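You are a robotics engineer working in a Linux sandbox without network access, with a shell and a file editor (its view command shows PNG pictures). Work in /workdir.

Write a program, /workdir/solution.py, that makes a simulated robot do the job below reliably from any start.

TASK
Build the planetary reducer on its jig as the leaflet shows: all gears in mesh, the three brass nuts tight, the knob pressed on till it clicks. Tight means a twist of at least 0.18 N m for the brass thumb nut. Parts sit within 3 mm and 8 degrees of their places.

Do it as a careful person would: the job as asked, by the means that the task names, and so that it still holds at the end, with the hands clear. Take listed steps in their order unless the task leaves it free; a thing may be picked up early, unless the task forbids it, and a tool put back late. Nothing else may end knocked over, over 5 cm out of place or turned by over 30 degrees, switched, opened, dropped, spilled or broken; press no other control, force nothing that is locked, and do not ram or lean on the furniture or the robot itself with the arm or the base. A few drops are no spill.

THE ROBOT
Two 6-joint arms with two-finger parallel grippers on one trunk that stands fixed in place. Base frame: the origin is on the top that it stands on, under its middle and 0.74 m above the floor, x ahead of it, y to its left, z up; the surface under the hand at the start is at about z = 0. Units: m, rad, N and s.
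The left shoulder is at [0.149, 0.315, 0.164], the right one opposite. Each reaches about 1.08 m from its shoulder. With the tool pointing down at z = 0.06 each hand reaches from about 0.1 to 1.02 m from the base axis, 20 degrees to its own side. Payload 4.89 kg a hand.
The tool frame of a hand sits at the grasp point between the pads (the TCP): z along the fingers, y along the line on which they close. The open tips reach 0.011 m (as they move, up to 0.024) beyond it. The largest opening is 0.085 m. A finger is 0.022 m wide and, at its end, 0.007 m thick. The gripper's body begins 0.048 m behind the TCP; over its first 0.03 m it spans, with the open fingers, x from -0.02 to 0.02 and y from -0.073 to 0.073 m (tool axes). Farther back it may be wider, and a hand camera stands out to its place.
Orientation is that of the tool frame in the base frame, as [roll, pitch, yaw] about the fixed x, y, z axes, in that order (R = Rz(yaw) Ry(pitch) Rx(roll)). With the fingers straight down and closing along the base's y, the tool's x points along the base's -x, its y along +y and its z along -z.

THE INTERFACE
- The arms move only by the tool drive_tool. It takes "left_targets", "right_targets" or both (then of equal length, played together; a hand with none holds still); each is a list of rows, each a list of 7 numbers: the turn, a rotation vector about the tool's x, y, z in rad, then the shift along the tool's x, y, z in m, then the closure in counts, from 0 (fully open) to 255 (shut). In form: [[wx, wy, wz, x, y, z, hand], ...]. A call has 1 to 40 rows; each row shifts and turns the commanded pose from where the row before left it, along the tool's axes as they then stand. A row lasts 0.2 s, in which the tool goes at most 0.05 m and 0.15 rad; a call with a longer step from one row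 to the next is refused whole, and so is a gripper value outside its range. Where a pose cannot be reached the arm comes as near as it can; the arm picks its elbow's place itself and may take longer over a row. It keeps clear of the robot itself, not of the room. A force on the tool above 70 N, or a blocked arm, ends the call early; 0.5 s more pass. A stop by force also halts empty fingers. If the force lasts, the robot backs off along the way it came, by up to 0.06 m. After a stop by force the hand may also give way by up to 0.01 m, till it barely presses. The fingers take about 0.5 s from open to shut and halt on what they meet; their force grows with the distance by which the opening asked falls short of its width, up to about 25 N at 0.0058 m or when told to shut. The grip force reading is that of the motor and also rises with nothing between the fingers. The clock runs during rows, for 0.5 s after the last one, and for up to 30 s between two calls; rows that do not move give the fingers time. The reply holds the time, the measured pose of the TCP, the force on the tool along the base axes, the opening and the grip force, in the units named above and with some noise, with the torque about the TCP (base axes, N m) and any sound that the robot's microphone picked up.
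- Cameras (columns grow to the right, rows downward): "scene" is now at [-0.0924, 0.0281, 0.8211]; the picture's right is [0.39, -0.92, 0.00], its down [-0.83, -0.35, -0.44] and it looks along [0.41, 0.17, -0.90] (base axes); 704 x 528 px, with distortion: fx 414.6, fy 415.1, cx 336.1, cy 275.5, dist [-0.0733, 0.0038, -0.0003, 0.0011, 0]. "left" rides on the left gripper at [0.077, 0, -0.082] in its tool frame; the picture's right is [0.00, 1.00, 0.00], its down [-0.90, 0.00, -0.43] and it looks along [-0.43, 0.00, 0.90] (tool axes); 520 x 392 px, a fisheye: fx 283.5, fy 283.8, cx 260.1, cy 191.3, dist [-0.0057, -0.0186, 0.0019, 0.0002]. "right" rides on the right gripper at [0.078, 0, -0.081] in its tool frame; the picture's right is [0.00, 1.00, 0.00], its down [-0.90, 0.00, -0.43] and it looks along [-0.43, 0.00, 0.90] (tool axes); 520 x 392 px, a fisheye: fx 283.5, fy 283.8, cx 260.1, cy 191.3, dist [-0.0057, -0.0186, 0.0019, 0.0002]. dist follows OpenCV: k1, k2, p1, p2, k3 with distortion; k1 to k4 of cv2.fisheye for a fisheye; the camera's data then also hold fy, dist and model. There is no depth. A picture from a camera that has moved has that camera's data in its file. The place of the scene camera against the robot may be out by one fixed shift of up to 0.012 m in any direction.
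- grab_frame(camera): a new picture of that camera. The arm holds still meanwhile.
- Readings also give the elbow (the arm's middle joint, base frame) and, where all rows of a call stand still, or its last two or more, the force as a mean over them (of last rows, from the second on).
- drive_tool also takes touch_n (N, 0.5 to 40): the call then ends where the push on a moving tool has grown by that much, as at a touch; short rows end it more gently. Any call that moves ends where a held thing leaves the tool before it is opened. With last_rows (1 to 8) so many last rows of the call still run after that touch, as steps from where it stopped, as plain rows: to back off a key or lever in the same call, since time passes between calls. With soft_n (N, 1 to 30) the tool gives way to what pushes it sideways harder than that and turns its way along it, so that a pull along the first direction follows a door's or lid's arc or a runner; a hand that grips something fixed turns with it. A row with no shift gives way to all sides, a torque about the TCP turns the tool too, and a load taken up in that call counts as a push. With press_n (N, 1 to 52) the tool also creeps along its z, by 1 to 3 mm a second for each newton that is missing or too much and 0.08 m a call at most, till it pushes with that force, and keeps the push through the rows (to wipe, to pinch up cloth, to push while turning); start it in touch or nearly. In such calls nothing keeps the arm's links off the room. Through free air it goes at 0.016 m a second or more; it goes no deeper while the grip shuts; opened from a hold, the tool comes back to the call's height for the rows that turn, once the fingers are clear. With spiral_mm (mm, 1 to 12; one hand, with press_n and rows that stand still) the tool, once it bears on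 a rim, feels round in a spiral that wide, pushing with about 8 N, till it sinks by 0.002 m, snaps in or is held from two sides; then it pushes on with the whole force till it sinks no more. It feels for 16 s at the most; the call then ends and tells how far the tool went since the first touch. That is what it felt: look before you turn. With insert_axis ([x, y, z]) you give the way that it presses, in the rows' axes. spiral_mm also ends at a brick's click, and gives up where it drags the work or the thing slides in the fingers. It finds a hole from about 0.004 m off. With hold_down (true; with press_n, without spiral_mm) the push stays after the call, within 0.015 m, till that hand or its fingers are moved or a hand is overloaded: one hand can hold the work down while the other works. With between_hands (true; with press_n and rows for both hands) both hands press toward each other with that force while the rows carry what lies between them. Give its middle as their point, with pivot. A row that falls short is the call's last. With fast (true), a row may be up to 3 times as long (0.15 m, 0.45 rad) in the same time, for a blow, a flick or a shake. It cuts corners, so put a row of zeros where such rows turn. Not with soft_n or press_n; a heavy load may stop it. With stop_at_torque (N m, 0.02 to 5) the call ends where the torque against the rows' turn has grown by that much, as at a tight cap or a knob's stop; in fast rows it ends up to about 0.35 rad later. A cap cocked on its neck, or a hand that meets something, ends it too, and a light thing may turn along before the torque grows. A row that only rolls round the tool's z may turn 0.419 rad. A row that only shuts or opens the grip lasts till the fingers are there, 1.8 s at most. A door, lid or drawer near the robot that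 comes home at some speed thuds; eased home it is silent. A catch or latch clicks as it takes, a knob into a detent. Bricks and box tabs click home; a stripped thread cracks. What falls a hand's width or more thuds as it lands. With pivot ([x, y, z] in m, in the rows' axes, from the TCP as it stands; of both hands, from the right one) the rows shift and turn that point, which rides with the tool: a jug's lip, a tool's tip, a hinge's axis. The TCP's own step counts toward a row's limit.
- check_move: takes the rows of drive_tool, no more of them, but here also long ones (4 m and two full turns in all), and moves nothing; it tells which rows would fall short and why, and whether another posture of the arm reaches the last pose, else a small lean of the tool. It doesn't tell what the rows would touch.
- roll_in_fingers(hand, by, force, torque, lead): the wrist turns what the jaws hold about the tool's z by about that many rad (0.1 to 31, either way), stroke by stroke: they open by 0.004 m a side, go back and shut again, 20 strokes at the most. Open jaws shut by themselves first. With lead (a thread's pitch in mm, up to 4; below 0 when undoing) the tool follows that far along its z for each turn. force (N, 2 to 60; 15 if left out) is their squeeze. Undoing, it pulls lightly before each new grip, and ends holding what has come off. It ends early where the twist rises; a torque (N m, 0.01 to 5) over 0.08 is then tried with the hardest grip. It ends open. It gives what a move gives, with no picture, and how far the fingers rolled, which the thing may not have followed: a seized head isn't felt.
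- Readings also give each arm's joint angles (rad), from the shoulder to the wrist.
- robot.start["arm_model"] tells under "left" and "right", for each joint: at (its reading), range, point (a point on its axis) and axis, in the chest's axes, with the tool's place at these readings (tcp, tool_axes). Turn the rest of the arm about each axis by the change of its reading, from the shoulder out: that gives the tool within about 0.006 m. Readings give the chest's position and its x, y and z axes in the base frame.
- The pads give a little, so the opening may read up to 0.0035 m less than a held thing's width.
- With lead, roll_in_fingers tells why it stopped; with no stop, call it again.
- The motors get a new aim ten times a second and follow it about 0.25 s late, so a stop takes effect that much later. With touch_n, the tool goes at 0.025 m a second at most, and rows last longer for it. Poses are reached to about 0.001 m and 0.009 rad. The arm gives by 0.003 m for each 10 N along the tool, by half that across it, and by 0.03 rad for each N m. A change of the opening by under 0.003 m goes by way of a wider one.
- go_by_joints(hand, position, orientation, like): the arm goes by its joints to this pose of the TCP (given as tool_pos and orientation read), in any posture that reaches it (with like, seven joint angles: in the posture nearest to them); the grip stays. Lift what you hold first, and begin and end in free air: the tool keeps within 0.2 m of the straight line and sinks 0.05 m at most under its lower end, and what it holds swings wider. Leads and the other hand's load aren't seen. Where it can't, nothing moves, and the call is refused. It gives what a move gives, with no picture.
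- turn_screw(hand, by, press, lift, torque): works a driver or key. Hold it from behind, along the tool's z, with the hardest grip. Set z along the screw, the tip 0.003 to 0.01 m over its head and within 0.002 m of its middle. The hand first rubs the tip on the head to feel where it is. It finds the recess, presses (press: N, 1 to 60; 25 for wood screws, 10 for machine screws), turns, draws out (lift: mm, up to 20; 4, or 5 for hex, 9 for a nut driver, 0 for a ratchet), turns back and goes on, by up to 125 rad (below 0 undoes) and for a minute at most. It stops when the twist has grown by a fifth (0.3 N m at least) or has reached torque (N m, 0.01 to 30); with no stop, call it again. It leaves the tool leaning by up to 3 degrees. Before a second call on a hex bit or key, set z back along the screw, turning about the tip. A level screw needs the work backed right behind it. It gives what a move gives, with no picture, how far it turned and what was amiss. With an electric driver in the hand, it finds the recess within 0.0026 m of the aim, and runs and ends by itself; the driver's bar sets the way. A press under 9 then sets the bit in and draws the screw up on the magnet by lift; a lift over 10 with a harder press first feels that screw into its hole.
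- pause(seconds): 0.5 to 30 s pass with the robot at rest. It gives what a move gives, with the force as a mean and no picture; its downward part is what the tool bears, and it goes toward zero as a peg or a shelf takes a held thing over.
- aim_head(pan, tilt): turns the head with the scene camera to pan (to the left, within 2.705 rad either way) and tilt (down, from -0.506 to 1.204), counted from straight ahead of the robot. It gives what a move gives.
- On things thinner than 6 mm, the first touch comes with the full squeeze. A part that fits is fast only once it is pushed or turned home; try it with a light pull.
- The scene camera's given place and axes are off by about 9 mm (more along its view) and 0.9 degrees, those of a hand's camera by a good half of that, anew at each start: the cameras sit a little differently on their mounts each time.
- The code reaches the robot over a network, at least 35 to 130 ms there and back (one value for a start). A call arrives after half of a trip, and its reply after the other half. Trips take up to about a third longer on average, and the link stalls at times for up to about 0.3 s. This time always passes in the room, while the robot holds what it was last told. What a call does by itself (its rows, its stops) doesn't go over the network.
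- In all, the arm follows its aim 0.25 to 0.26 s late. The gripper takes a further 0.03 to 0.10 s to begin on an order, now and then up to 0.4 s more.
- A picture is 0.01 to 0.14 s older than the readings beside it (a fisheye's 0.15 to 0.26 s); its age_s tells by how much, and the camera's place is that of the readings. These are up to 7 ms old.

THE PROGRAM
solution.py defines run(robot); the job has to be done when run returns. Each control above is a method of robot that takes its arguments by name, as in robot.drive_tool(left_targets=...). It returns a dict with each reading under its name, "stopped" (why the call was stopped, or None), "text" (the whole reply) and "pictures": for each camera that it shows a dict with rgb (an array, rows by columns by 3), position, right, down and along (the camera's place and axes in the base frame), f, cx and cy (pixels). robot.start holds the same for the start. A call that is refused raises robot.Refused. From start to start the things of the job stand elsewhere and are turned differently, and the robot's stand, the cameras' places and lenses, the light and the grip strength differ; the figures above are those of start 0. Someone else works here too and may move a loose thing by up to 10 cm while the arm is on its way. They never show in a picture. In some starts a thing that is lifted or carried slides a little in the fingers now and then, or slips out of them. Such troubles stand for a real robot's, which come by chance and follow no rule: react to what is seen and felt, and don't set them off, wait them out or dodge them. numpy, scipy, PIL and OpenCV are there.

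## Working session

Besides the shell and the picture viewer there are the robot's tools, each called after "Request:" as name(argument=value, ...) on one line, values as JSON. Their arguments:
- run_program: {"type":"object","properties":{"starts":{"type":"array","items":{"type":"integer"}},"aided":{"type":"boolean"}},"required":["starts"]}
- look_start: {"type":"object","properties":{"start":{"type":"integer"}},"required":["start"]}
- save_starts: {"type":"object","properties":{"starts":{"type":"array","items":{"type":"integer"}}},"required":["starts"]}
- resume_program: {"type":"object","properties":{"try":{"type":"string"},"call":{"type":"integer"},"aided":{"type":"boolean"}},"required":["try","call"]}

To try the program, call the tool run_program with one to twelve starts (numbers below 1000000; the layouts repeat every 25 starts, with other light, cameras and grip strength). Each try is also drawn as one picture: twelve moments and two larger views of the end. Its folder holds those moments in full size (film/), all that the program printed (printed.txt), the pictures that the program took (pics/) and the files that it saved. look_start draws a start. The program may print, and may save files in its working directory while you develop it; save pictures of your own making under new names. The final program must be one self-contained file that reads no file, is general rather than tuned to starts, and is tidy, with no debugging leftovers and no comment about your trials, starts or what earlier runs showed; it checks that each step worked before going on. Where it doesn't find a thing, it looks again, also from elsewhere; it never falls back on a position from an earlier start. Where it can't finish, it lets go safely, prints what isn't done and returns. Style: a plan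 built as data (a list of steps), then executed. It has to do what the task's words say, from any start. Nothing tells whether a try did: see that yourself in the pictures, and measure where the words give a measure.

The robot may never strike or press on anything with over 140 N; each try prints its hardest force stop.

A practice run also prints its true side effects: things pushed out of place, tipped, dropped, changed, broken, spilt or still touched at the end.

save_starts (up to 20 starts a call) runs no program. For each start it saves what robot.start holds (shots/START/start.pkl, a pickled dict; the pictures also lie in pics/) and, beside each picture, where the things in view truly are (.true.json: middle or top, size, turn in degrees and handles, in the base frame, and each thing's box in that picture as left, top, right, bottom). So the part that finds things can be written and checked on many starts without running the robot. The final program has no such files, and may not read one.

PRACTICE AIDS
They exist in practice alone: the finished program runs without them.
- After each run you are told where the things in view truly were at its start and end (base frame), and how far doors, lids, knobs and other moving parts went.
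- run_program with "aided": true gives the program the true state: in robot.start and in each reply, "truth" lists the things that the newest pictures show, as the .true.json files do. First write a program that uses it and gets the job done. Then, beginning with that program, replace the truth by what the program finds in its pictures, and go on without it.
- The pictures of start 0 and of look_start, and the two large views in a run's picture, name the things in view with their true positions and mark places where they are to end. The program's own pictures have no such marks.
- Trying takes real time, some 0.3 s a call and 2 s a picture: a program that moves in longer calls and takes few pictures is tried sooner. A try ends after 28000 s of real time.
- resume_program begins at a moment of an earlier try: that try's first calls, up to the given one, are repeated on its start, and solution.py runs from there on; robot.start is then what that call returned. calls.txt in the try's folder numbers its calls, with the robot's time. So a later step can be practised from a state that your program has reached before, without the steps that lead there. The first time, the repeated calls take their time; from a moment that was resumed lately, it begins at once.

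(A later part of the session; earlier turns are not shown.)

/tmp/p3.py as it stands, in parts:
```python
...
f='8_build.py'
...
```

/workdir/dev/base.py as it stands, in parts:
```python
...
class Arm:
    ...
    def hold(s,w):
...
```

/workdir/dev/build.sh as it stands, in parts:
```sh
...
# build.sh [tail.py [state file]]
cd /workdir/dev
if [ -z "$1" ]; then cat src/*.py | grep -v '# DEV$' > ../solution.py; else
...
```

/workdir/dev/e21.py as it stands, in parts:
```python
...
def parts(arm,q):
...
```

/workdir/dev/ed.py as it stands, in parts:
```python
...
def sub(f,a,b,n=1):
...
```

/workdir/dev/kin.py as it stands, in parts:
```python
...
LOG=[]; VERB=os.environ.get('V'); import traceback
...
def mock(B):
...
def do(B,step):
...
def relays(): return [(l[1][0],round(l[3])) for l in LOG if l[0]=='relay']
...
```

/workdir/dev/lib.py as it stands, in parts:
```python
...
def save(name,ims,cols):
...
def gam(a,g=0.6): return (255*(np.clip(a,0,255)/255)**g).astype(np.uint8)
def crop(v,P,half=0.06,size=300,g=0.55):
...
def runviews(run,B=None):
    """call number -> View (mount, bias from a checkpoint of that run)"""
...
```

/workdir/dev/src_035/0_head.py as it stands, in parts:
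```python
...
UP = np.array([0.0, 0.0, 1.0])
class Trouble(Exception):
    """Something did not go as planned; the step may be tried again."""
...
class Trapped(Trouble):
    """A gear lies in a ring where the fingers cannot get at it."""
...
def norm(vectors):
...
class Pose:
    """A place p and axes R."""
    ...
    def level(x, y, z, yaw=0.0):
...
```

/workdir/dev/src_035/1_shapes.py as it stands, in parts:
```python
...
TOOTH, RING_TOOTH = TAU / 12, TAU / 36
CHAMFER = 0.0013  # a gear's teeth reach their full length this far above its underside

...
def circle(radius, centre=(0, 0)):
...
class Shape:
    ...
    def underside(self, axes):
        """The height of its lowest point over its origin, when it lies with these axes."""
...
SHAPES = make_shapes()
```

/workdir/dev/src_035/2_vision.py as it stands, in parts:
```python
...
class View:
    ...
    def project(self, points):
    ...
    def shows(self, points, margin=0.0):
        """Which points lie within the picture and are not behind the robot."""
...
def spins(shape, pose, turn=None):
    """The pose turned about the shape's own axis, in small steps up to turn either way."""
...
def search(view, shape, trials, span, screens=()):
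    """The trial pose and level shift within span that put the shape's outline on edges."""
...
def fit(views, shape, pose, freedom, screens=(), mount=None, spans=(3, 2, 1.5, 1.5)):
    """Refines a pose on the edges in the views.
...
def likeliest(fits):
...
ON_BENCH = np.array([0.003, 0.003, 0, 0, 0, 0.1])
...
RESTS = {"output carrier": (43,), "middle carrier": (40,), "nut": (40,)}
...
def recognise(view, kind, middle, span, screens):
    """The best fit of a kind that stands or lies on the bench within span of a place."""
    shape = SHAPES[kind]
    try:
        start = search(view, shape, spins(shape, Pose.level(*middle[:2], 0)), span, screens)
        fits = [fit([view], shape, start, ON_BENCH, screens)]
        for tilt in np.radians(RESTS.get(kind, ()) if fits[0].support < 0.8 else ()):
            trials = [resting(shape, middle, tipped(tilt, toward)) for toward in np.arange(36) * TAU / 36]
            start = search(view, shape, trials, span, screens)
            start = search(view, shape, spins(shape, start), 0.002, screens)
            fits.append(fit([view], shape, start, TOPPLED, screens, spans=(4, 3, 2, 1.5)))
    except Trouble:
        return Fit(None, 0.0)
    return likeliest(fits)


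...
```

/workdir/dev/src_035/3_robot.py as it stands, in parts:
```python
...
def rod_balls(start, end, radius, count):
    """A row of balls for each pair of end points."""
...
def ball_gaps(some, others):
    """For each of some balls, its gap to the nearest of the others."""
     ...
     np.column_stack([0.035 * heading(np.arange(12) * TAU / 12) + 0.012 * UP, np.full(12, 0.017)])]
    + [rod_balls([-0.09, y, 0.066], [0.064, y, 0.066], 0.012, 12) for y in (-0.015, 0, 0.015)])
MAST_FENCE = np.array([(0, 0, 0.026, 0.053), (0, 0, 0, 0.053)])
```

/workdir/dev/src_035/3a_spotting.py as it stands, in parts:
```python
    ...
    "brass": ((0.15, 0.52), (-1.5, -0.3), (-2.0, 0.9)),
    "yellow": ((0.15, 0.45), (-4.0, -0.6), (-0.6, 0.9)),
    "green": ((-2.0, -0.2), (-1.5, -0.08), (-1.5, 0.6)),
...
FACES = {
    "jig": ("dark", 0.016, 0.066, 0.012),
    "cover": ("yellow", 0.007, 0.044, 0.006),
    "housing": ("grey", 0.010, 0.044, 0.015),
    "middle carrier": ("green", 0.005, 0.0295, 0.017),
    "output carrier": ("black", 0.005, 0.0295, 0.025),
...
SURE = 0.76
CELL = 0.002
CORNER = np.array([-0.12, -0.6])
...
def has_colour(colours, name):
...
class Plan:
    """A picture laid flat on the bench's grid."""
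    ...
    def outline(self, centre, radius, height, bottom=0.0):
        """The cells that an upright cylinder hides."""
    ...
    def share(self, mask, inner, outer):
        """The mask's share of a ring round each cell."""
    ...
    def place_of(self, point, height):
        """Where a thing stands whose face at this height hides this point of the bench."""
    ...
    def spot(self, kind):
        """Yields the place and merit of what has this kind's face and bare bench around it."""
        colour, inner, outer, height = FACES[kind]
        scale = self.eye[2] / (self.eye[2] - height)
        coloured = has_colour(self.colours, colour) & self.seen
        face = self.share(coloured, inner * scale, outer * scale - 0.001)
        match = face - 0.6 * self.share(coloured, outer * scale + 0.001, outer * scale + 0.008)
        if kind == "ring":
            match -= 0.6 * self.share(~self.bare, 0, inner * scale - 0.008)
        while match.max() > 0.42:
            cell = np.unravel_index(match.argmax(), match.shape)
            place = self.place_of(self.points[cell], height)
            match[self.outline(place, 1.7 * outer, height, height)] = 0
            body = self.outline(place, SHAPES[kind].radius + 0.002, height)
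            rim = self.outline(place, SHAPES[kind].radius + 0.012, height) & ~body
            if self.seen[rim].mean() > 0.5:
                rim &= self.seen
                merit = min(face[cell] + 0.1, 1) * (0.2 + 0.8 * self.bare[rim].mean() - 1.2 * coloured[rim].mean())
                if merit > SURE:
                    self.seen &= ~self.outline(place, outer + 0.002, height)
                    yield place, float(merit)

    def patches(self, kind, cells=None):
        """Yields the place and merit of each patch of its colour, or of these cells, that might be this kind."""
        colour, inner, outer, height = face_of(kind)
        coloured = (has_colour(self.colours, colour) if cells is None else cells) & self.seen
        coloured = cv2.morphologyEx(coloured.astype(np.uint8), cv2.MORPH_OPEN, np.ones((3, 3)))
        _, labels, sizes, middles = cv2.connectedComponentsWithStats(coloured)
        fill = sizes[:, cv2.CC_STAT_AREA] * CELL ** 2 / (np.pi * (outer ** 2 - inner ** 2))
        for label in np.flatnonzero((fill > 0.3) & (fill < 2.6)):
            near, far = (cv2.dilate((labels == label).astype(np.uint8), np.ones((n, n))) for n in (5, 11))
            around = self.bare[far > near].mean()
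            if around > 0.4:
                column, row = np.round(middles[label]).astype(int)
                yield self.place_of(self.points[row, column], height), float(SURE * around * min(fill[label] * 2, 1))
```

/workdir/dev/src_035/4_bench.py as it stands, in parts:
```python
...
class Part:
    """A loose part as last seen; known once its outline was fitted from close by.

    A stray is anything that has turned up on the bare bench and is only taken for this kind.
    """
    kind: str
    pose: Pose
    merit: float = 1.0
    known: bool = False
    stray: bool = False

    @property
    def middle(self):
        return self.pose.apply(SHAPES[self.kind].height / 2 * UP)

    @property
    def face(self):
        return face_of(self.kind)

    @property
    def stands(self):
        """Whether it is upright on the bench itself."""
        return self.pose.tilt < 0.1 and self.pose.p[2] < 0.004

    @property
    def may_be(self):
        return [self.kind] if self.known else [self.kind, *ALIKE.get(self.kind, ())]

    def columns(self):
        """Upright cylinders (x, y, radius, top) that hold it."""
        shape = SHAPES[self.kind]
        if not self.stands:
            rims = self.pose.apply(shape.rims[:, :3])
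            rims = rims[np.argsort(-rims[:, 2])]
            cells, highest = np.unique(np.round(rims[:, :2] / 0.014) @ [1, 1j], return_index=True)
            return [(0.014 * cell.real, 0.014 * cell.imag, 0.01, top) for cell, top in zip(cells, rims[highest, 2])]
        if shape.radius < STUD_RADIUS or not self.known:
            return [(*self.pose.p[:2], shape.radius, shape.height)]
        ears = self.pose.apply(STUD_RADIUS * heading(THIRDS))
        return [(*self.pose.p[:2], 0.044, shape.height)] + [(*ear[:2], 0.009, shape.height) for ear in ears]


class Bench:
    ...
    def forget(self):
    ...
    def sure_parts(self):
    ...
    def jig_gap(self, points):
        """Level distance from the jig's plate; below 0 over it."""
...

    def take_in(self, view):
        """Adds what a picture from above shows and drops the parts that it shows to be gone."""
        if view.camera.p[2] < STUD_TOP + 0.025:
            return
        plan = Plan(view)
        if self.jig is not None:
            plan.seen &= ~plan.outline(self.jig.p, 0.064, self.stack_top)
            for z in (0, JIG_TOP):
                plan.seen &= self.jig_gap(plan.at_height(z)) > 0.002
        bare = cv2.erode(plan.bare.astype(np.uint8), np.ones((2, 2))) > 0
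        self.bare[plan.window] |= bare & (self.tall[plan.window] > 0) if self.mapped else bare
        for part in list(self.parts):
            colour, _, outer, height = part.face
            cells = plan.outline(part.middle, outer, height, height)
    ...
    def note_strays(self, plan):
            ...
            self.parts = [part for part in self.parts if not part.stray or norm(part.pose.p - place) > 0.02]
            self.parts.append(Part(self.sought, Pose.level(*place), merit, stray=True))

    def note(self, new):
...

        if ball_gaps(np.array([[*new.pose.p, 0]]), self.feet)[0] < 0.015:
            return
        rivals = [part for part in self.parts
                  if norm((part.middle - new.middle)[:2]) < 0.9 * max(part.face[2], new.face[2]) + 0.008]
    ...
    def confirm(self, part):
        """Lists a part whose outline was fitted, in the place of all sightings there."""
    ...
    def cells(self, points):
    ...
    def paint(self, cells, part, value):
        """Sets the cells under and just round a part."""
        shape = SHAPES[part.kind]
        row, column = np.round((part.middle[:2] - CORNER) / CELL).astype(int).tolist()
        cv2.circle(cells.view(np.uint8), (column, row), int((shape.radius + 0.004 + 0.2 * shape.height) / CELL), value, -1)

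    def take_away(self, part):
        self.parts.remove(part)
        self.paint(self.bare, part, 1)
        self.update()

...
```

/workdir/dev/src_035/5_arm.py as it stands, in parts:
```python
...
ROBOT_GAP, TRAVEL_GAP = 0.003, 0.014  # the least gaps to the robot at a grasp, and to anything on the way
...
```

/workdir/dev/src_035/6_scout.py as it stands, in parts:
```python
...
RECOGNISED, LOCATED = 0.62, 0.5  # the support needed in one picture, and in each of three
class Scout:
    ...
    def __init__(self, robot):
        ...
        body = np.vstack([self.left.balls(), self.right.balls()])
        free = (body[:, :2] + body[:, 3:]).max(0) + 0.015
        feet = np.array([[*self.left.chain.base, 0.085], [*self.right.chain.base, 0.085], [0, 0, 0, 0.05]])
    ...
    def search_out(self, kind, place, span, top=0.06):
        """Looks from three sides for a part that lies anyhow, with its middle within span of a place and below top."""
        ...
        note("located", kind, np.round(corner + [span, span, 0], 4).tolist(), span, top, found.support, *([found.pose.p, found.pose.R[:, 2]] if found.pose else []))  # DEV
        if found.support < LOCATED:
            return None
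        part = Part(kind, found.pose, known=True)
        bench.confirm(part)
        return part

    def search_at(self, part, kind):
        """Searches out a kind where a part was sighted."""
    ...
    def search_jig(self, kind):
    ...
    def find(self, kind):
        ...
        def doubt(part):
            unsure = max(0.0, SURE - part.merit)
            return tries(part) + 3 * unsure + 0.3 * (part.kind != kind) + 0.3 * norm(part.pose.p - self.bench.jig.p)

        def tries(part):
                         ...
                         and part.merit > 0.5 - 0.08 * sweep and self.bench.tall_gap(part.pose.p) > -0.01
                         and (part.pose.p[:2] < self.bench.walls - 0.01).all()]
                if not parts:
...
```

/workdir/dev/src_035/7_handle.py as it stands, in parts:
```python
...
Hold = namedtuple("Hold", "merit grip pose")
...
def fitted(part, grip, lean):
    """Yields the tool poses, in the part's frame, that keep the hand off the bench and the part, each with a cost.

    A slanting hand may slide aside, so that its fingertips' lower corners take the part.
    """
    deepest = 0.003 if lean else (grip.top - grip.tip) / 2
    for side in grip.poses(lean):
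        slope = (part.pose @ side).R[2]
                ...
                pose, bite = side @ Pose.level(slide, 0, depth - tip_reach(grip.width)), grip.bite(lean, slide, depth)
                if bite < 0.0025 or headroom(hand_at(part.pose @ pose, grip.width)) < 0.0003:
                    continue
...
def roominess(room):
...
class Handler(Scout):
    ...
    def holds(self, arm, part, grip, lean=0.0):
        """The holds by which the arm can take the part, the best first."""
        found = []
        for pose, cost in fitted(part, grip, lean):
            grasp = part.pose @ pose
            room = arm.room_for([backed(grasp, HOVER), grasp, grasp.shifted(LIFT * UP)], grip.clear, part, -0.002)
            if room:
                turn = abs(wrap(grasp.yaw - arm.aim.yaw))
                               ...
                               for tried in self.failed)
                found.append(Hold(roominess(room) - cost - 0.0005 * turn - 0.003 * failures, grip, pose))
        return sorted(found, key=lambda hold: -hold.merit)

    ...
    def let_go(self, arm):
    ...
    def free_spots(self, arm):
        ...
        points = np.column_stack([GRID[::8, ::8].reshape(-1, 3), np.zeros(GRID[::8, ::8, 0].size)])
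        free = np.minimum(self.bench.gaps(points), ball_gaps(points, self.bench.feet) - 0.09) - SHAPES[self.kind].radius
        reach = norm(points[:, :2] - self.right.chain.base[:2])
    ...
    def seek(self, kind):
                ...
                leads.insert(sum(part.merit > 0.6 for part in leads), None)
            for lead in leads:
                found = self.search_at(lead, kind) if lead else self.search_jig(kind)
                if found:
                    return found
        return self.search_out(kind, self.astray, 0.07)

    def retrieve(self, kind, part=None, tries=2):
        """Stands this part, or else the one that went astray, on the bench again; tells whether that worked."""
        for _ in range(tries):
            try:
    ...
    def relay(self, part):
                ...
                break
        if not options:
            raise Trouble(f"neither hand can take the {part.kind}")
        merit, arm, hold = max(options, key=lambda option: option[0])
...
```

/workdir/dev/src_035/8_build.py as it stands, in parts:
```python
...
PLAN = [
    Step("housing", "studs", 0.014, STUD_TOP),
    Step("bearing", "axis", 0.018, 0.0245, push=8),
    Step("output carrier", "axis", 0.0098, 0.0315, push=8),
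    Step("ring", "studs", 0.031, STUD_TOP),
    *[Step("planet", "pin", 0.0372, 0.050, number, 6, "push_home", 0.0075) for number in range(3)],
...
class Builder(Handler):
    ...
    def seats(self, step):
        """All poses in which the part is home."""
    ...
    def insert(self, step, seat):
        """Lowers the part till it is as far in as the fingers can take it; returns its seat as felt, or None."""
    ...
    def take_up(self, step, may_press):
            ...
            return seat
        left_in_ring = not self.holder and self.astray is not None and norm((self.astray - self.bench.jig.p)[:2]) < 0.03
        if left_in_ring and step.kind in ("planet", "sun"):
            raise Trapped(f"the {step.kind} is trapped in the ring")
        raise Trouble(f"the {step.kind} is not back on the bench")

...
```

View /workdir/v/a.png

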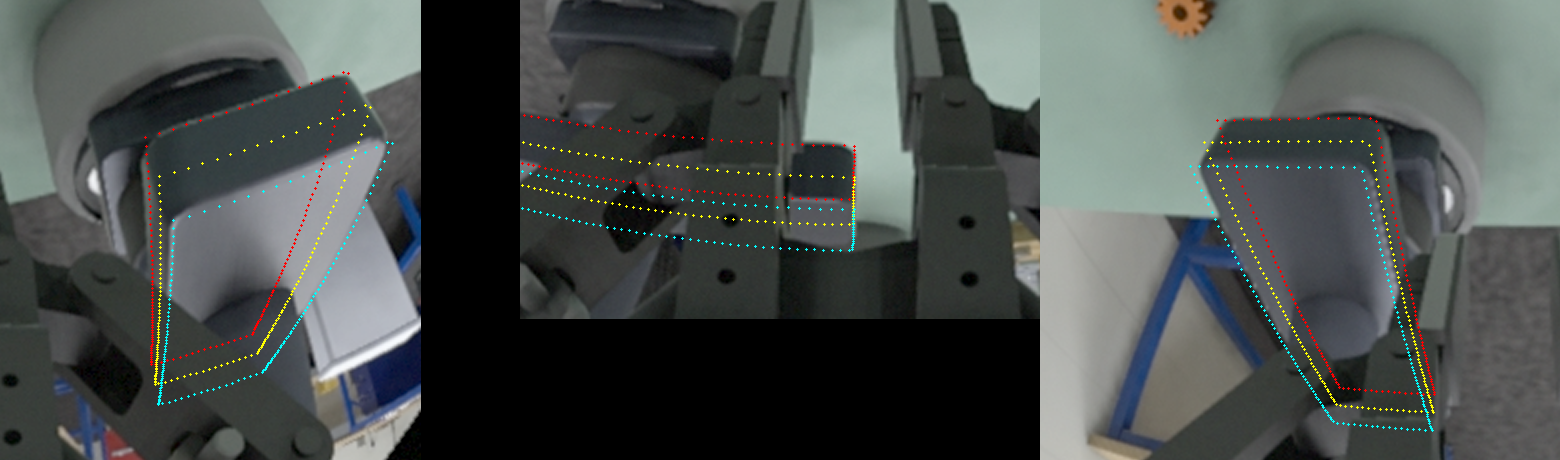

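```bash
cd /workdir/dev
cat > /tmp/p1.py <<'E'
import sys; sys.path.insert(0,'/workdir/dev')
from ed import *
sub('src/1_shapes.py','''CHAMFER = 0.0013''','''BLOCK_TOP, BLOCK_RADIUS = 0.030, 0.052  # the wooden block in whose hole the output carrier may stand
IN_BLOCK = 0.009  # the height of the carrier's shaft end then
CHAMFER = 0.0013''')
sub('src/2_vision.py','''    """The best fit of a kind that stands or lies on the bench within span of a place."""
    shape = SHAPES[kind]
    try:
        start = search(view, shape, spins(shape, Pose.level(*middle[:2], 0)), span, screens)
        fits = [fit([view], shape, start, ON_BENCH, screens)]
        for tilt in np.radians(RESTS.get(kind, ()) if fits[0].support < 0.8 else ()):
''','''    """The best fit of a kind that stands or lies on the bench, or stands in the block, within span of a place."""
    shape, fits = SHAPES[kind], []
    try:
        for z in (0, IN_BLOCK) if kind == "output carrier" else (0,):
            start = search(view, shape, spins(shape, Pose.level(*middle[:2], z)), span, screens)
            fits.append(fit([view], shape, start, ON_BENCH, screens))
        for tilt in np.radians(RESTS.get(kind, ()) if likeliest(fits).support < 0.8 else ()):
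''')
sub('src/3_robot.py','''    + [rod_balls([-0.09, y, 0.066], [0.064, y, 0.066], 0.012, 12) for y in (-0.015, 0, 0.015)])''',
'''    + [rod_balls([back, y, z], [front, y, z], 0.012, 10)
       for back, front, z in ((-0.09, 0.03, 0.066), (-0.04, 0.063, 0.1)) for y in (-0.015, 0, 0.015)])''')
sub('src/3a_spotting.py','''    "yellow": (''','''    "wood": ((0.22, 0.5), (-0.5, -0.08), (-1.6, 0.5)),
    "yellow": (''')
sub('src/3a_spotting.py','''        """Yields the place and merit of what has this kind's face and bare bench around it."""''',
'''        """Yields the place and merit of what has this kind's face and bare bench, or the block, around it."""''')
sub('src/3a_spotting.py','''        face = self.share(coloured, inner''','''        wood = has_colour(self.colours, "wood") & (kind == "output carrier")
        face = self.share(coloured, inner''')
sub('src/3a_spotting.py','''                merit = min(face[cell] + 0.1, 1) * (0.2 + 0.8 * self.bare[rim].mean() - 1.2 * coloured[rim].mean())
                if merit > SURE:
                    self.seen &= ~self.outline(place, outer + 0.002, height)
                    yield place, float(merit)
''','''                clear = 0.2 + 0.8 * (self.bare | wood)[rim].mean() - 1.2 * coloured[rim].mean()
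                merit, raised = min(face[cell] + 0.1, 1) * clear, IN_BLOCK * (wood[rim].mean() > 0.3)
                if merit > SURE:
                    self.seen &= ~self.outline(place, outer + 0.002, height)
                    yield self.place_of(self.points[cell], height + raised) + raised * UP, float(merit)
''')
sub('src/3a_spotting.py','''        for label in np.flatnonzero((fill''','''        ground = self.bare | has_colour(self.colours, "wood") & (kind == "output carrier")
        for label in np.flatnonzero((fill''')
sub('src/3a_spotting.py','around = self.bare[far > near].mean()','around = ground[far > near].mean()')
sub('src/4_bench.py','''    A stray is anything that has turned up on the bare bench and is only taken for this kind.
''','''    A stray is anything that has turned up on the bare bench and is only taken for this kind.
    An awkward part is one for which neither hand found a hold.
''')
sub('src/4_bench.py','''    stray: bool = False
''','''    stray: bool = False
    awkward: bool = False
''')
sub('src/4_bench.py','''    @property
    def stands(self):
        """Whether it is upright on the bench itself."""
        return self.pose.tilt < 0.1 and self.pose.p[2] < 0.004
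''','''    @property
    def in_block(self):
        return self.kind == "output carrier" and self.pose.tilt < 0.1 and abs(self.pose.p[2] - IN_BLOCK) < 0.003

    @property
    def stands(self):
        """Whether it is upright, on the bench itself or in the block."""
        return self.pose.tilt < 0.1 and self.pose.p[2] < 0.004 or self.in_block

    @property
    def floor(self):
        """The level that it rests on: the block's top or the bench."""
        lowest = self.pose.p[2] + SHAPES[self.kind].underside(self.pose.R)
        return BLOCK_TOP * (self.in_block or abs(lowest - BLOCK_TOP) < 0.003)
''')
sub('src/4_bench.py','''        shape = SHAPES[self.kind]
        if not self.stands:
''','''        shape = SHAPES[self.kind]
        if self.floor:
            return [(*self.middle[:2], max(BLOCK_RADIUS, shape.radius), BLOCK_TOP + shape.height)]
        if not self.stands:
''')
sub('src/4_bench.py','''        """Sets the cells under and just round a part."""
        shape = SHAPES[part.kind]
        row, column = np.round((part.middle[:2] - CORNER) / CELL).astype(int).tolist()
        cv2.circle(cells.view(np.uint8), (column, row), int((shape.radius + 0.004 + 0.2 * shape.height) / CELL), value, -1)

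    def take_away(self, part):
        self.parts.remove(part)
        self.paint(self.bare, part, 1)
''','''        """Sets the cells under and just round a part, and round the block if it rests on that."""
        shape = SHAPES[part.kind]
        radius = max(shape.radius + 0.004 + 0.2 * shape.height, BLOCK_RADIUS + 0.012 if part.floor else 0)
        row, column = np.round((part.middle[:2] - CORNER) / CELL).astype(int).tolist()
        cv2.circle(cells.view(np.uint8), (column, row), int(radius / CELL), value, -1)

    def take_away(self, part):
        self.parts.remove(part)
        if not part.floor:
            self.paint(self.bare, part, 1)
''')
sub('src/4_bench.py','''        if ball_gaps(np.array([[*new.pose.p, 0]]), self.feet)[0] < 0.015:
            return
''','''        if self.foot_gap(new.middle) < 0.015:
            return
''')
sub('src/4_bench.py','''    def take_in(self, view):''','''    def foot_gap(self, place):
        """Level distance from the nearest of the robot's feet."""
        return (norm(place[..., None, :2] - self.feet[:, :2]) - self.feet[:, 3]).min(-1)

    def take_in(self, view):''')
sub('src/4_bench.py','''            self.parts.append(Part(self.sought, Pose.level(*place), merit, stray=True))''',
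'''            if self.foot_gap(place) > 0.01:
                self.parts.append(Part(self.sought, Pose.level(*place), merit, stray=True))''')
sub('src/7_handle.py','ball_gaps(points, self.bench.feet) - 0.09)','self.bench.foot_gap(points) - 0.09)')
sub('src/6_scout.py','.max(0) + 0.015','.max(0) - 0.02')
sub('src/6_scout.py','''        if found.support < LOCATED:
            return None
        part = Part(kind, found.pose, known=True)
        bench.confirm(part)
''','''        part = Part(kind, found.pose, known=True)
        if found.support < LOCATED or bench.foot_gap(part.middle) < 0:
            return None
        bench.confirm(part)
''')
sub('src/6_scout.py','''            return tries(part) + 3 * unsure + 0.3 * (part.kind != kind) + 0.3 * norm(part.pose.p - self.bench.jig.p)
''','''            other = 0.3 * (part.kind != kind) + 3 * part.awkward
            return tries(part) + 3 * unsure + other + 0.3 * norm(part.pose.p - self.bench.jig.p)
''')
sub('src/6_scout.py','''                         and (part.pose.p[:2] < self.bench.walls - 0.01).all()]''',
'''                         and (part.pose.p[:2] < self.bench.walls - 0.01).all() and (sweep or not part.awkward)]''')
sub('src/7_handle.py','''    """Yields the tool poses, in the part's frame, that keep the hand off the bench and the part, each with a cost.
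''','''    """Yields the tool poses, in the part's frame, that keep the hand off the part and its floor, each with a cost.
''')
sub('src/7_handle.py','''    deepest = 0.003 if lean else (grip.top - grip.tip) / 2
''','''    deepest, lowest = 0.003 if lean else (grip.top - grip.tip) / 2, part.floor + 0.0003
''')
sub('src/7_handle.py','grip.width)) < 0.0003:','grip.width)) < lowest:')
sub('src/7_handle.py','''        """The holds by which the arm can take the part, the best first."""
        found = []
''','''        """The holds by which the arm can take the part, the best first.

        After a failed grasp, those like it and those very near the robot count for less.
        """
        found, cramped = [], ROBOT_GAP + 0.006 * min(len(self.failed), 2)
''')
sub('src/7_handle.py','''                found.append(Hold(roominess(room) - cost - 0.0005 * turn - 0.003 * failures, grip, pose))
''','''                cost += 0.0005 * turn + 0.003 * failures + 0.012 * (room.own < cramped)
                found.append(Hold(roominess(room) - cost, grip, pose))
''')
sub('src/7_handle.py','''            for lead in leads:
                found = self.search_at(lead, kind) if lead else self.search_jig(kind)
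                if found:
                    return found
        return self.search_out(kind, self.astray, 0.07)
''','''            for lead in leads:
                try:
                    found = self.search_at(lead, kind) if lead else self.search_jig(kind)
                except Blocked:
                    continue
                if found:
                    return found
        return self.search_out(kind, self.astray, 0.07)
''')
sub('src/7_handle.py','''        if not options:
            raise Trouble(f"neither hand''','''        part.awkward = not options
        if not options:
            raise Trouble(f"neither hand''')
sub('src/8_build.py','''        left_in_ring = not self.holder and self.astray is not None and norm((self.astray - self.bench.jig.p)[:2]) < 0.03
        if left_in_ring and step.kind in ("planet", "sun"):
            raise Trapped(f"the {step.kind} is trapped in the ring")
''','''        if not self.holder and self.astray is not None:
            if self.bench.jig_gap(self.astray) > 0.03:  # it is not in the way, and is looked for like any other
                self.astray = None
                return None
            if step.kind in ("planet", "sun") and norm((self.astray - self.bench.jig.p)[:2]) < 0.03:
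                raise Trapped(f"the {step.kind} is trapped in the ring")
''')
E
python3 /tmp/p1.py && ./build.sh t_run.py; cat kin.py; cat t_run.py
```

```text
2492 ../solution.py
"""kinematic dry runs of fetch + present on real bench maps"""
from lib import *
import lib, collections
LOG=[]; VERB=os.environ.get('V'); import traceback
lib.note=lambda *a: LOG.append(a)
def mock(B):
    for arm in (B.left,B.right):
        def play(poses,arm=arm,**o):
            q=arm.chain.inverse(poses,margin=0)
            if q is None: raise Blocked('IK')
            if len(poses)>3: B.rowsum+=len(poses); g=arm.gaps(q)[:,0]; B.minown=min(B.minown,g.min()); (g.min()<0 and VERB) and print('    neg',arm.name,B.bench.sought,[f.name for f in traceback.extract_stack()[-6:-1]],g.round(3)[[0,g.argmin(),-1]],g.argmin(),len(g),poses[g.argmin()].p.round(3))
            arm.at=arm.aim=poses[-1]; arm.q=q[-1:]; arm.width=arm.opening or (B._grip.width-0.0005); return False
        arm.play=play; arm.look=lambda:1; arm.ask_guard=lambda p:1
        arm.settle=lambda goal,*a,arm=arm,**k: not arm.play([goal])
    def examine(part,view): part.known=True; part.kind=B.bench.sought; return True
    B.examine=examine; B.measure=lambda a:True; B.rowsum=0; B.minown=1
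    pick=B.pick
    def pk(arm,part,hold): B._grip=hold.grip; return pick(arm,part,hold)
    B.pick=pk; B.bench.take_in=lambda v:1; B.sweep=lambda a:[]
    def so(*a): raise Trouble('search_out')
    B.search_out=so
def fill(B,k):
    B.bench.stack=[]
    for s in PLAN[:k]: B.bench.stack.append((s.kind,B.seats(s)[0]))
def do(B,step):
    tr=[]
    for attempt in range(6):
        try:
            if attempt: B.empty_hands()
            B.fetch(step); seat=B.present(step); a=B.right; a.play([seat@B.held.inverse()]); B.let_go(a); a.play([a.aim.at_height(0.15)]); B.bench.stack.append((step.kind,seat)); return True,tr
        except Trouble as e:
            tr.append(str(e))
            if len(tr)>1 and tr[-1]==tr[-2]: break
    return False,tr
STATES=[f'027_start{k}/state_0.b64' for k in range(13) if k!=1]+['023_start1/state_0.b64']
def relays(): return [(l[1][0],round(l[3])) for l in LOG if l[0]=='relay']
if __name__=='__main__':
  if sys.argv[1]=='real':
    for s in eval('STATES'+sys.argv[2]):
        B=loadstate(s)[0]; mock(B); t=time.time(); LOG.clear(); bad=[]
        for i,step in enumerate(PLAN):
            ok,tr=do(B,step)
            if tr: bad.append((i,ok,tr[-1]))
            if not ok:
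                if B.holder: B.let_go(B.holder)
                B.bench.stack.append((step.kind,B.seats(step)[0]))
        print(s[4:-12],'rows',B.rowsum,'own %.3f'%B.minown,'wind',sum(l[0]=='winding' for l in LOG),relays(),bad,'%.0fs'%(time.time()-t),flush=True)
  else:
    rng=np.random.default_rng(int(sys.argv[2])); n=0; t0=time.time(); fails=0
    while n<int(sys.argv[3]):
        s=STATES[rng.integers(13)]; B=loadstate(s)[0]; k=rng.choice([0,1,2,3,4,4,4,7,12,13,14,14,17]); step=PLAN[k]; r=min(SHAPES[step.kind].radius,0.05)
        for _ in range(50):
            nm=rng.choice(list('LLLMMR')); c,rr={'L':(B.left.chain.base,0.076),'R':(B.right.chain.base,0.076),'M':(np.zeros(3),0.05)}[nm]
            cl=rng.uniform(*eval(sys.argv[4])); az=rng.uniform(-1.6,1.6); p=c+(rr+r+cl)*heading(az)
            if p[0]>0.06 and -0.42<p[1]-B.bench.jig.p[1]<0.3 and B.bench.jig_gap(p)>r+0.03 and all(norm(q.pose.p-p)>r+SHAPES[q.kind].radius+0.03 or step.kind in q.may_be for q in B.bench.sure_parts()): break
        else: continue
        [B.bench.take_away(q) for q in B.bench.sure_parts() if step.kind in q.may_be]; B.bench.parts=B.bench.sure_parts(); part=Part(step.kind,Pose.level(*p[:2],0,rng.uniform(0,TAU)),known=True); B.bench.confirm(part)
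        mock(B); fill(B,k); LOG.clear(); t=time.time(); ok,tr=do(B,step); n+=1; fails+=not ok
        if tr or time.time()-t>25: print('OK ' if ok else 'BAD',s[9:-12],step.kind[:6],nm,'c%.0f az%.0f'%(cl*1000,np.degrees(az)),p[:2].round(3),relays(),tr[-1:],'%.0fs'%(time.time()-t),flush=True)
    print(n,'fails',fails,'%.0fs'%(time.time()-t0))
```

```bash
cd /workdir/dev; nproc; cat > e25.py <<'E'
from kin import *
for run in sys.argv[1:]:
    B,V=runviews(run); b=B.bench; old=sorted((p.kind) for p in b.sure_parts())
    b.mapped=False; b.walls=np.array([0.56,0.62]); b.forget()
    for n in sorted(V):
        if V[n].step is None: b.take_in(V[n])
    b.mapped=True; new=sorted(p.kind for p in b.sure_parts())
    oc=[(np.round(p.pose.p,3).tolist(),round(p.merit,2)) for p in b.parts if p.kind=='output carrier' and p.merit>0.5]
    mock(B); t=time.time(); LOG.clear(); bad=[]
    for i,step in enumerate(PLAN):
        ok,tr=do(B,step)
        if tr: bad.append((i,ok,tr[-1]))
        if not ok:
            if B.holder: B.let_go(B.holder)
            B.bench.stack.append((step.kind,B.seats(step)[0]))
    print(run,'same' if old==new else (len(old),len(new)),oc,'own %.3f'%B.minown,relays(),bad,'%.0fs'%(time.time()-t),flush=True)
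E
(./py e25.py 035_start15 035_start13 035_start14 035_start16 035_start17 035_start18 027_start7 027_start8 027_start0 > /tmp/a.txt 2>&1 &  ./py e25.py 035_start21 035_start19 035_start20 035_start22 035_start23 035_start24 027_start2 027_start9 027_start10 > /tmp/b.txt 2>&1; wait); cat /tmp/a.txt /tmp/b.txt
```

```text
2
035_start15 (17, 18) [([0.273, 0.377, 0.009], 0.86)] own 0.018 [('l', 0), ('l', 0)] [] 15s
035_start13 same [([0.14, 0.604, 0.0], 0.99), ([0.286, 0.614, 0.0], 0.59)] own 0.017 [('l', 14), ('l', 0), ('l', 0), ('r', 14), ('l', 0)] [] 34s
035_start14 (16, 15) [([0.184, 0.444, 0.0], 0.74)] own -0.003 [('l', 0), ('l', 0), ('r', 14), ('r', 14), ('r', 14), ('r', 14), ('l', 0)] [(17, True, 'neither hand can take the knob')] 53s
035_start16 same [([0.155, 0.28, 0.0], 0.99), ([0.378, 0.464, 0.0], 0.63)] own 0.010 [('l', 0), ('l', 0), ('l', 0)] [] 16s
035_start17 same [([0.389, 0.32, 0.0], 1.0)] own 0.016 [('l', 0), ('l', 0), ('r', 14)] [] 32s
035_start18 same [([0.232, 0.426, 0.0], 0.55)] own 0.014 [('l', 0), ('l', 0), ('l', 0), ('l', 0)] [(17, True, 'neither hand can take the knob')] 19s
027_start7 same [([0.107, 0.036, 0.0], 0.99)] own 0.009 [('l', 0), ('l', 0)] [] 12s
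027_start8 same [([0.131, 0.289, 0.0], 0.98)] own 0.010 [('l', 0), ('l', 0), ('l', 0), ('r', 14), ('l', 46)] [] 43s
027_start0 (17, 18) [([0.298, 0.291, 0.0], 0.91)] own 0.016 [('r', 14), ('l', 14), ('l', 0)] [] 19s
035_start21 same [([0.365, 0.336, 0.0], 0.73)] own 0.010 [('l', 0)] [] 12s
035_start19 same [([0.434, 0.308, 0.0], 1.0), ([0.213, 0.56, 0.0], 0.69)] own 0.005 [('l', 0), ('l', 0), ('l', 0), ('r', 14), ('r', 29)] [] 31s
035_start20 same [([0.104, 0.567, 0.0], 0.7)] own 0.006 [('l', 0), ('l', 14), ('l', 0), ('l', 0), ('l', 0), ('l', 29), ('l', 0)] [(2, True, 'neither hand can take the output carrier'), (17, True, 'neither hand can take the knob')] 39s
035_start22 same [([0.213, 0.581, 0.0], 0.64), ([0.298, 0.188, 0.0], 0.98)] own -0.010 [('l', 0), ('l', 0), ('l', 0), ('l', 0), ('r', 14)] [] 33s
035_start23 same [([0.295, 0.265, 0.0], 0.97)] own 0.009 [('l', 0), ('r', 14), ('l', 0), ('r', 29)] [] 37s
035_start24 same [([0.336, 0.457, 0.0], 0.74), ([0.263, 0.086, 0.0], 1.0)] own 0.010 [('l', 0), ('l', 0)] [] 14s
027_start2 same [([0.158, 0.307, 0.0], 0.98), ([0.211, 0.383, 0.0], 0.61)] own 0.009 [('r', 0), ('l', 0), ('r', 14)] [] 21s
027_start9 (17, 18) [([0.248, 0.358, 0.009], 0.78), ([0.23, 0.452, 0.0], 0.72)] own 0.009 [('l', 14), ('l', 0), ('r', 29)] [] 29s
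027_start10 same [([0.176, 0.509, 0.0], 0.73)] own 0.020 [('l', 0), ('l', 0), ('l', 0), ('l', 0)] [(2, True, 'neither hand can take the output carrier'), (17, True, 'neither hand can take the knob')] 28s
```

```bash
cd /workdir/dev; cat > e26.py <<'E'
from lib import *
import collections
np.set_printoptions(precision=3,suppress=True,linewidth=200)
run='035_start21'; P=np.array([0.23,0.413,0]); B,V=runviews(run); ims=[]
for n in sorted(V):
    v=V[n]
    if not v.shows((P+0.03*UP)[None])[0] or v.camera.p[2]<0.11: continue
    pl=Plan(v); kind='output carrier'; colour,inner,outer,height=FACES[kind]; sc=pl.eye[2]/(pl.eye[2]-height)
    col=has_colour(pl.colours,colour)&pl.seen; wood=has_colour(pl.colours,'wood'); face=pl.share(col,inner*sc,outer*sc-0.001); match=face-0.6*pl.share(col,outer*sc+0.001,outer*sc+0.008)
    match[~pl.outline(P,0.03,0.04)]=0; cell=np.unravel_index(match.argmax(),match.shape); place=pl.place_of(pl.points[cell],height)
    rim=pl.outline(place,0.0292+0.012,height)&~pl.outline(place,0.0312,height); s=pl.seen[rim].mean(); rim&=pl.seen
    print(n,V[n].step,'match %.2f face %.2f seen %.2f ground %.2f wood %.2f col %.2f'%(match.max(),face[cell],s,(pl.bare|wood)[rim].mean(),wood[rim].mean(),col[rim].mean()),[(p.round(3),round(m,2)) for f in (pl.spot,pl.patches) for p,m in f(kind) if norm(p-P)<0.04])
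    if V[n].step is None: ims.append(crop(v,P+0.03*UP,0.09,260))
save('a',ims,5)
B,V=runviews('035_start14'); b=B.bench; print([(p.kind,p.pose.p[:2].round(3).tolist(),round(p.merit,2)) for p in b.sure_parts()])
b.mapped=False; b.forget()
for n in sorted(V):
    if V[n].step is None: b.take_in(V[n])
print([(p.kind,p.pose.p[:2].round(3).tolist(),round(p.merit,2)) for p in b.parts if p.merit>0.5])
E
./py e26.py
```

```text
2 None match 0.89 face 0.90 seen 1.00 ground 0.85 wood 0.72 col 0.07 [(array([0.231, 0.413, 0.009]), 0.79)]
6 None match 0.81 face 0.83 seen 0.65 ground 0.85 wood 0.74 col 0.15 [(array([0.225, 0.414, 0.   ]), 0.51)]
10 None match 0.00 face 0.00 seen 0.00 ground nan wood nan col nan []
12 None match 0.05 face 0.06 seen 0.79 ground 0.96 wood 0.23 col 0.01 []
14 None match 0.88 face 0.91 seen 1.00 ground 0.82 wood 0.69 col 0.07 [(array([0.23 , 0.412, 0.009]), 0.77)]
16 None match 0.87 face 0.93 seen 0.98 ground 0.82 wood 0.62 col 0.12 [(array([0.227, 0.424, 0.   ]), 0.57)]
18 None match 0.50 face 0.52 seen 1.00 ground 0.51 wood 0.39 col 0.02 [(array([0.241, 0.417, 0.   ]), 0.44)]
20 None match 0.00 face 0.00 seen 0.51 ground 1.00 wood 0.00 col 0.00 []
22 None match 0.80 face 0.81 seen 0.67 ground 0.94 wood 0.92 col 0.03 [(array([0.231, 0.41 , 0.009]), 0.84)]
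31 None match 0.06 face 0.06 seen 0.58 ground 1.00 wood 0.00 col 0.00 []
34 0 match 0.45 face 0.45 seen 0.55 ground 0.98 wood 0.97 col 0.02 [(array([0.224, 0.409, 0.   ]), 0.47)]
47 0 match 0.00 face -0.00 seen 0.00 ground nan wood nan col nan []
61 0 match 0.00 face -0.00 seen 0.00 ground nan wood nan col nan []
63 1 match 0.00 face 0.00 seen 0.00 ground nan wood nan col nan []
85 2 match 0.36 face 0.36 seen 0.49 ground 0.97 wood 0.97 col 0.00 [(array([0.235, 0.407, 0.   ]), 0.42)]
87 2 match 0.00 face -0.00 seen 0.00 ground nan wood nan col nan []
92 2 match 0.90 face 0.94 seen 1.00 ground 0.85 wood 0.71 col 0.11 [(array([0.227, 0.415, 0.   ]), 0.66)]
96 2 match 0.80 face 0.83 seen 0.64 ground 0.85 wood 0.72 col 0.14 [(array([0.225, 0.414, 0.   ]), 0.49)]
100 2 match 0.00 face -0.00 seen 0.00 ground nan wood nan col nan []
102 2 match 0.07 face 0.07 seen 0.50 ground 1.00 wood 0.00 col 0.00 []
104 2 match 0.79 face 0.80 seen 0.81 ground 0.88 wood 0.79 col 0.12 [(array([0.226, 0.416, 0.   ]), 0.59)]
106 2 match 0.85 face 0.91 seen 0.99 ground 0.83 wood 0.61 col 0.12 [(array([0.227, 0.424, 0.   ]), 0.61)]
109 2 match 0.17 face 0.18 seen 0.55 ground 0.92 wood 0.28 col 0.05 []
111 2 match 0.00 face 0.00 seen 0.42 ground 1.00 wood 0.00 col 0.00 []
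115 2 match 0.00 face 0.00 seen 0.00 ground nan wood nan col nan []
117 2 match 0.90 face 0.94 seen 1.00 ground 0.85 wood 0.69 col 0.14 [(array([0.228, 0.414, 0.   ]), 0.66)]
125 2 match 0.00 face 0.00 seen 0.00 ground nan wood nan col nan []
127 2 match 0.73 face 0.73 seen 0.71 ground 0.78 wood 0.71 col 0.10 [(array([0.23, 0.42, 0.  ]), 0.56)]
130 2 match 0.88 face 0.92 seen 1.00 ground 0.85 wood 0.71 col 0.11 [(array([0.228, 0.417, 0.   ]), 0.66)]
132 2 match 0.89 face 0.92 seen 1.00 ground 0.86 wood 0.62 col 0.08 [(array([0.231, 0.414, 0.009]), 0.79)]
135 2 match 0.82 face 0.86 seen 0.63 ground 0.94 wood 0.80 col 0.02 [(array([0.232, 0.416, 0.009]), 0.89)]
139 2 match 0.68 face 0.69 seen 0.61 ground 0.94 wood 0.69 col 0.05 [(array([0.234, 0.405, 0.   ]), 0.48)]
151 2 match 0.00 face 0.00 seen 0.52 ground 0.70 wood 0.00 col 0.16 []
154 2 match 0.00 face 0.00 seen 0.14 ground 0.84 wood 0.00 col 0.00 []
160 2 match 0.36 face 0.36 seen 0.64 ground 0.98 wood 0.98 col 0.00 [(array([0.237, 0.409, 0.   ]), 0.46)]
164 2 match 0.05 face 0.05 seen 0.74 ground 1.00 wood 0.00 col 0.00 []
166 2 match 0.00 face 0.00 seen 0.00 ground nan wood nan col nan []
175 2 match 0.00 face -0.00 seen 0.00 ground nan wood nan col nan []
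[('ring', [0.074, 0.55], 0.96), ('nut', [0.461, 0.299], 1.0), ('middle carrier', [0.25, 0.467], 0.89), ('ring', [0.492, 0.768], 1.0), ('cover', [0.47, 0.075], 1.0), ('planet', [0.217, 0.126], 0.98), ('nut', [0.26, 0.184], 1.0), ('planet', [0.182, 0.064], 0.99), ('planet', [0.326, 0.159], 1.0), ('planet', [0.287, 0.099], 0.99), ('planet', [0.152, 0.359], 0.99), ('nut', [0.215, 0.319], 1.0), ('nut', [0.322, 0.27], 1.0), ('bearing', [0.316, 0.678], 1.0), ('planet', [0.233, 0.278], 0.99), ('housing', [0.397, 0.52], 1.0)]
[('nut', [0.461, 0.299], 1.0), ('middle carrier', [0.25, 0.467], 0.89), ('knob', [0.441, 0.777], 0.5), ('ring', [0.492, 0.768], 1.0), ('cover', [0.47, 0.075], 1.0), ('planet', [0.217, 0.126], 0.98), ('nut', [0.26, 0.184], 1.0), ('planet', [0.182, 0.064], 0.99), ('planet', [0.326, 0.159], 1.0), ('planet', [0.287, 0.099], 0.99), ('planet', [0.152, 0.359], 0.99), ('output carrier', [0.184, 0.444], 0.74), ('knob', [0.182, 0.442], 0.74), ('nut', [0.215, 0.319], 1.0), ('nut', [0.322, 0.27], 1.0), ('bearing', [0.316, 0.678], 1.0), ('planet', [0.233, 0.278], 0.99), ('bearing', [0.503, 0.322], 0.66), ('housing', [0.397, 0.52], 1.0), ('ring', [0.152, 0.28], 0.58), ('ring', [0.184, 0.448], 0.74), ('bearing', [0.145, 0.277], 0.64), ('knob', [0.16, 0.282], 0.59)]/workdir/dev/e26.py:12: RuntimeWarning: Mean of empty slice.
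  print(n,V[n].step,'match %.2f face %.2f seen %.2f ground %.2f wood %.2f col %.2f'%(match.max(),face[cell],s,(pl.bare|wood)[rim].mean(),wood[rim].mean(),col[rim].mean()),[(p.round(3),round(m,2)) for f in (pl.spot,pl.patches) for p,m in f(kind) if norm(p-P)<0.04])
numpy/_core/_methods.py:144: RuntimeWarning: invalid value encountered in scalar divide
  ret = ret.dtype.type(ret / rcount)
```

View /workdir/v/a.png

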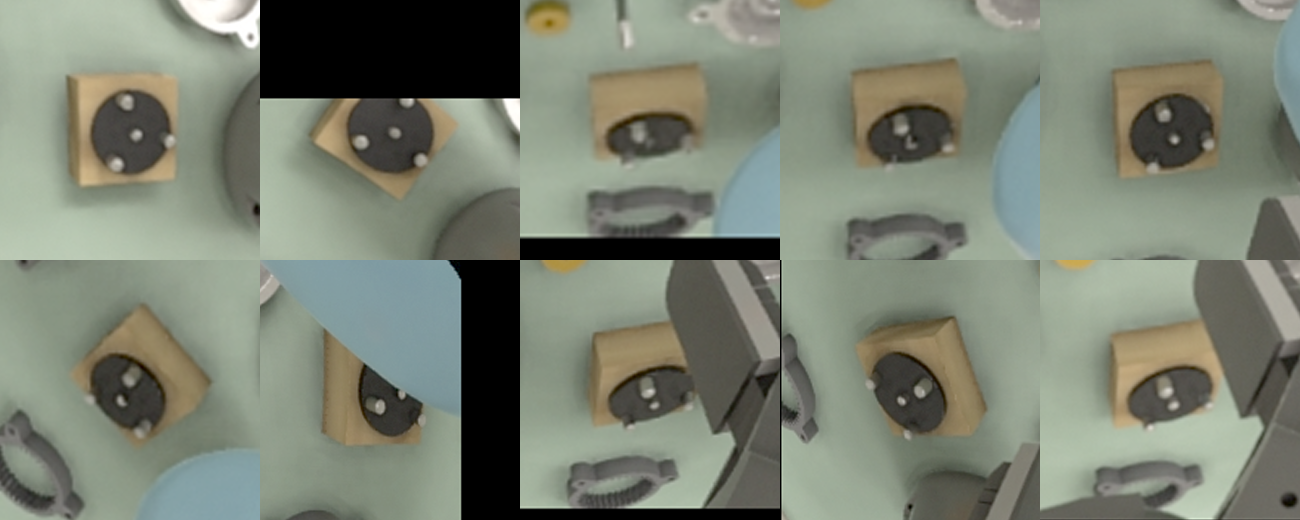

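```bash
cd /workdir/dev; cat > e26.py <<'E'
from lib import *
ims=[]
for run,P in (('035_start21',np.array([0.23,0.413,0])),('035_start14',np.array([0.074,0.55,0]))):
    B,V=runviews(run); b=B.bench; b.mapped=False; b.forget(); had=False
    for n in sorted(V):
        if V[n].step is None:
            b.take_in(V[n]); here=[(p.kind[:6],p.pose.p.round(3).tolist(),round(p.merit,2)) for p in b.parts if norm(p.pose.p-P)<0.03]; print(n,V[n].hand,here)
            sure=any(h[2]>SURE for h in here)
            if had and not sure: ims.append(gam(V[n].rgb)); cv2.circle(ims[-1],tuple(V[n].project((P+0.03*UP)[None])[0].astype(int).tolist()),25,(255,0,0),1)
            had=sure
save('a',ims,3)
E
./py e26.py
```

```text
2 left [('output', [0.231, 0.413, 0.009], 0.79)]
4 left [('output', [0.231, 0.413, 0.009], 0.79)]
6 left [('output', [0.231, 0.413, 0.009], 0.79)]
8 right [('output', [0.231, 0.413, 0.009], 0.79)]
10 right [('output', [0.231, 0.413, 0.009], 0.79)]
12 right [('output', [0.231, 0.413, 0.009], 0.79)]
14 right [('output', [0.231, 0.413, 0.009], 0.79)]
16 right [('output', [0.231, 0.413, 0.009], 0.79)]
18 right [('output', [0.231, 0.413, 0.009], 0.79)]
20 right [('output', [0.231, 0.413, 0.009], 0.79)]
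22 right [('output', [0.231, 0.41, 0.009], 0.84)]
24 right [('output', [0.231, 0.41, 0.009], 0.84)]
27 left [('output', [0.231, 0.41, 0.009], 0.84)]
29 left []
31 left []
2 left []
4 left [('housin', [0.066, 0.555, 0.0], 0.35)]
6 left [('housin', [0.066, 0.555, 0.0], 0.37)]
8 right [('housin', [0.066, 0.555, 0.0], 0.37)]
10 right [('housin', [0.066, 0.555, 0.0], 0.37)]
12 right [('housin', [0.066, 0.555, 0.0], 0.37)]
14 right [('housin', [0.066, 0.555, 0.0], 0.37)]
16 right [('housin', [0.066, 0.555, 0.0], 0.37)]
19 right [('housin', [0.066, 0.555, 0.0], 0.37)]
21 right [('housin', [0.066, 0.555, 0.0], 0.37)]
23 right [('housin', [0.066, 0.555, 0.0], 0.37)]
26 right [('housin', [0.066, 0.555, 0.0], 0.37)]
29 left [('housin', [0.066, 0.555, 0.0], 0.37)]
31 left [('housin', [0.066, 0.555, 0.0], 0.37)]
33 left [('housin', [0.066, 0.555, 0.0], 0.37)]
```

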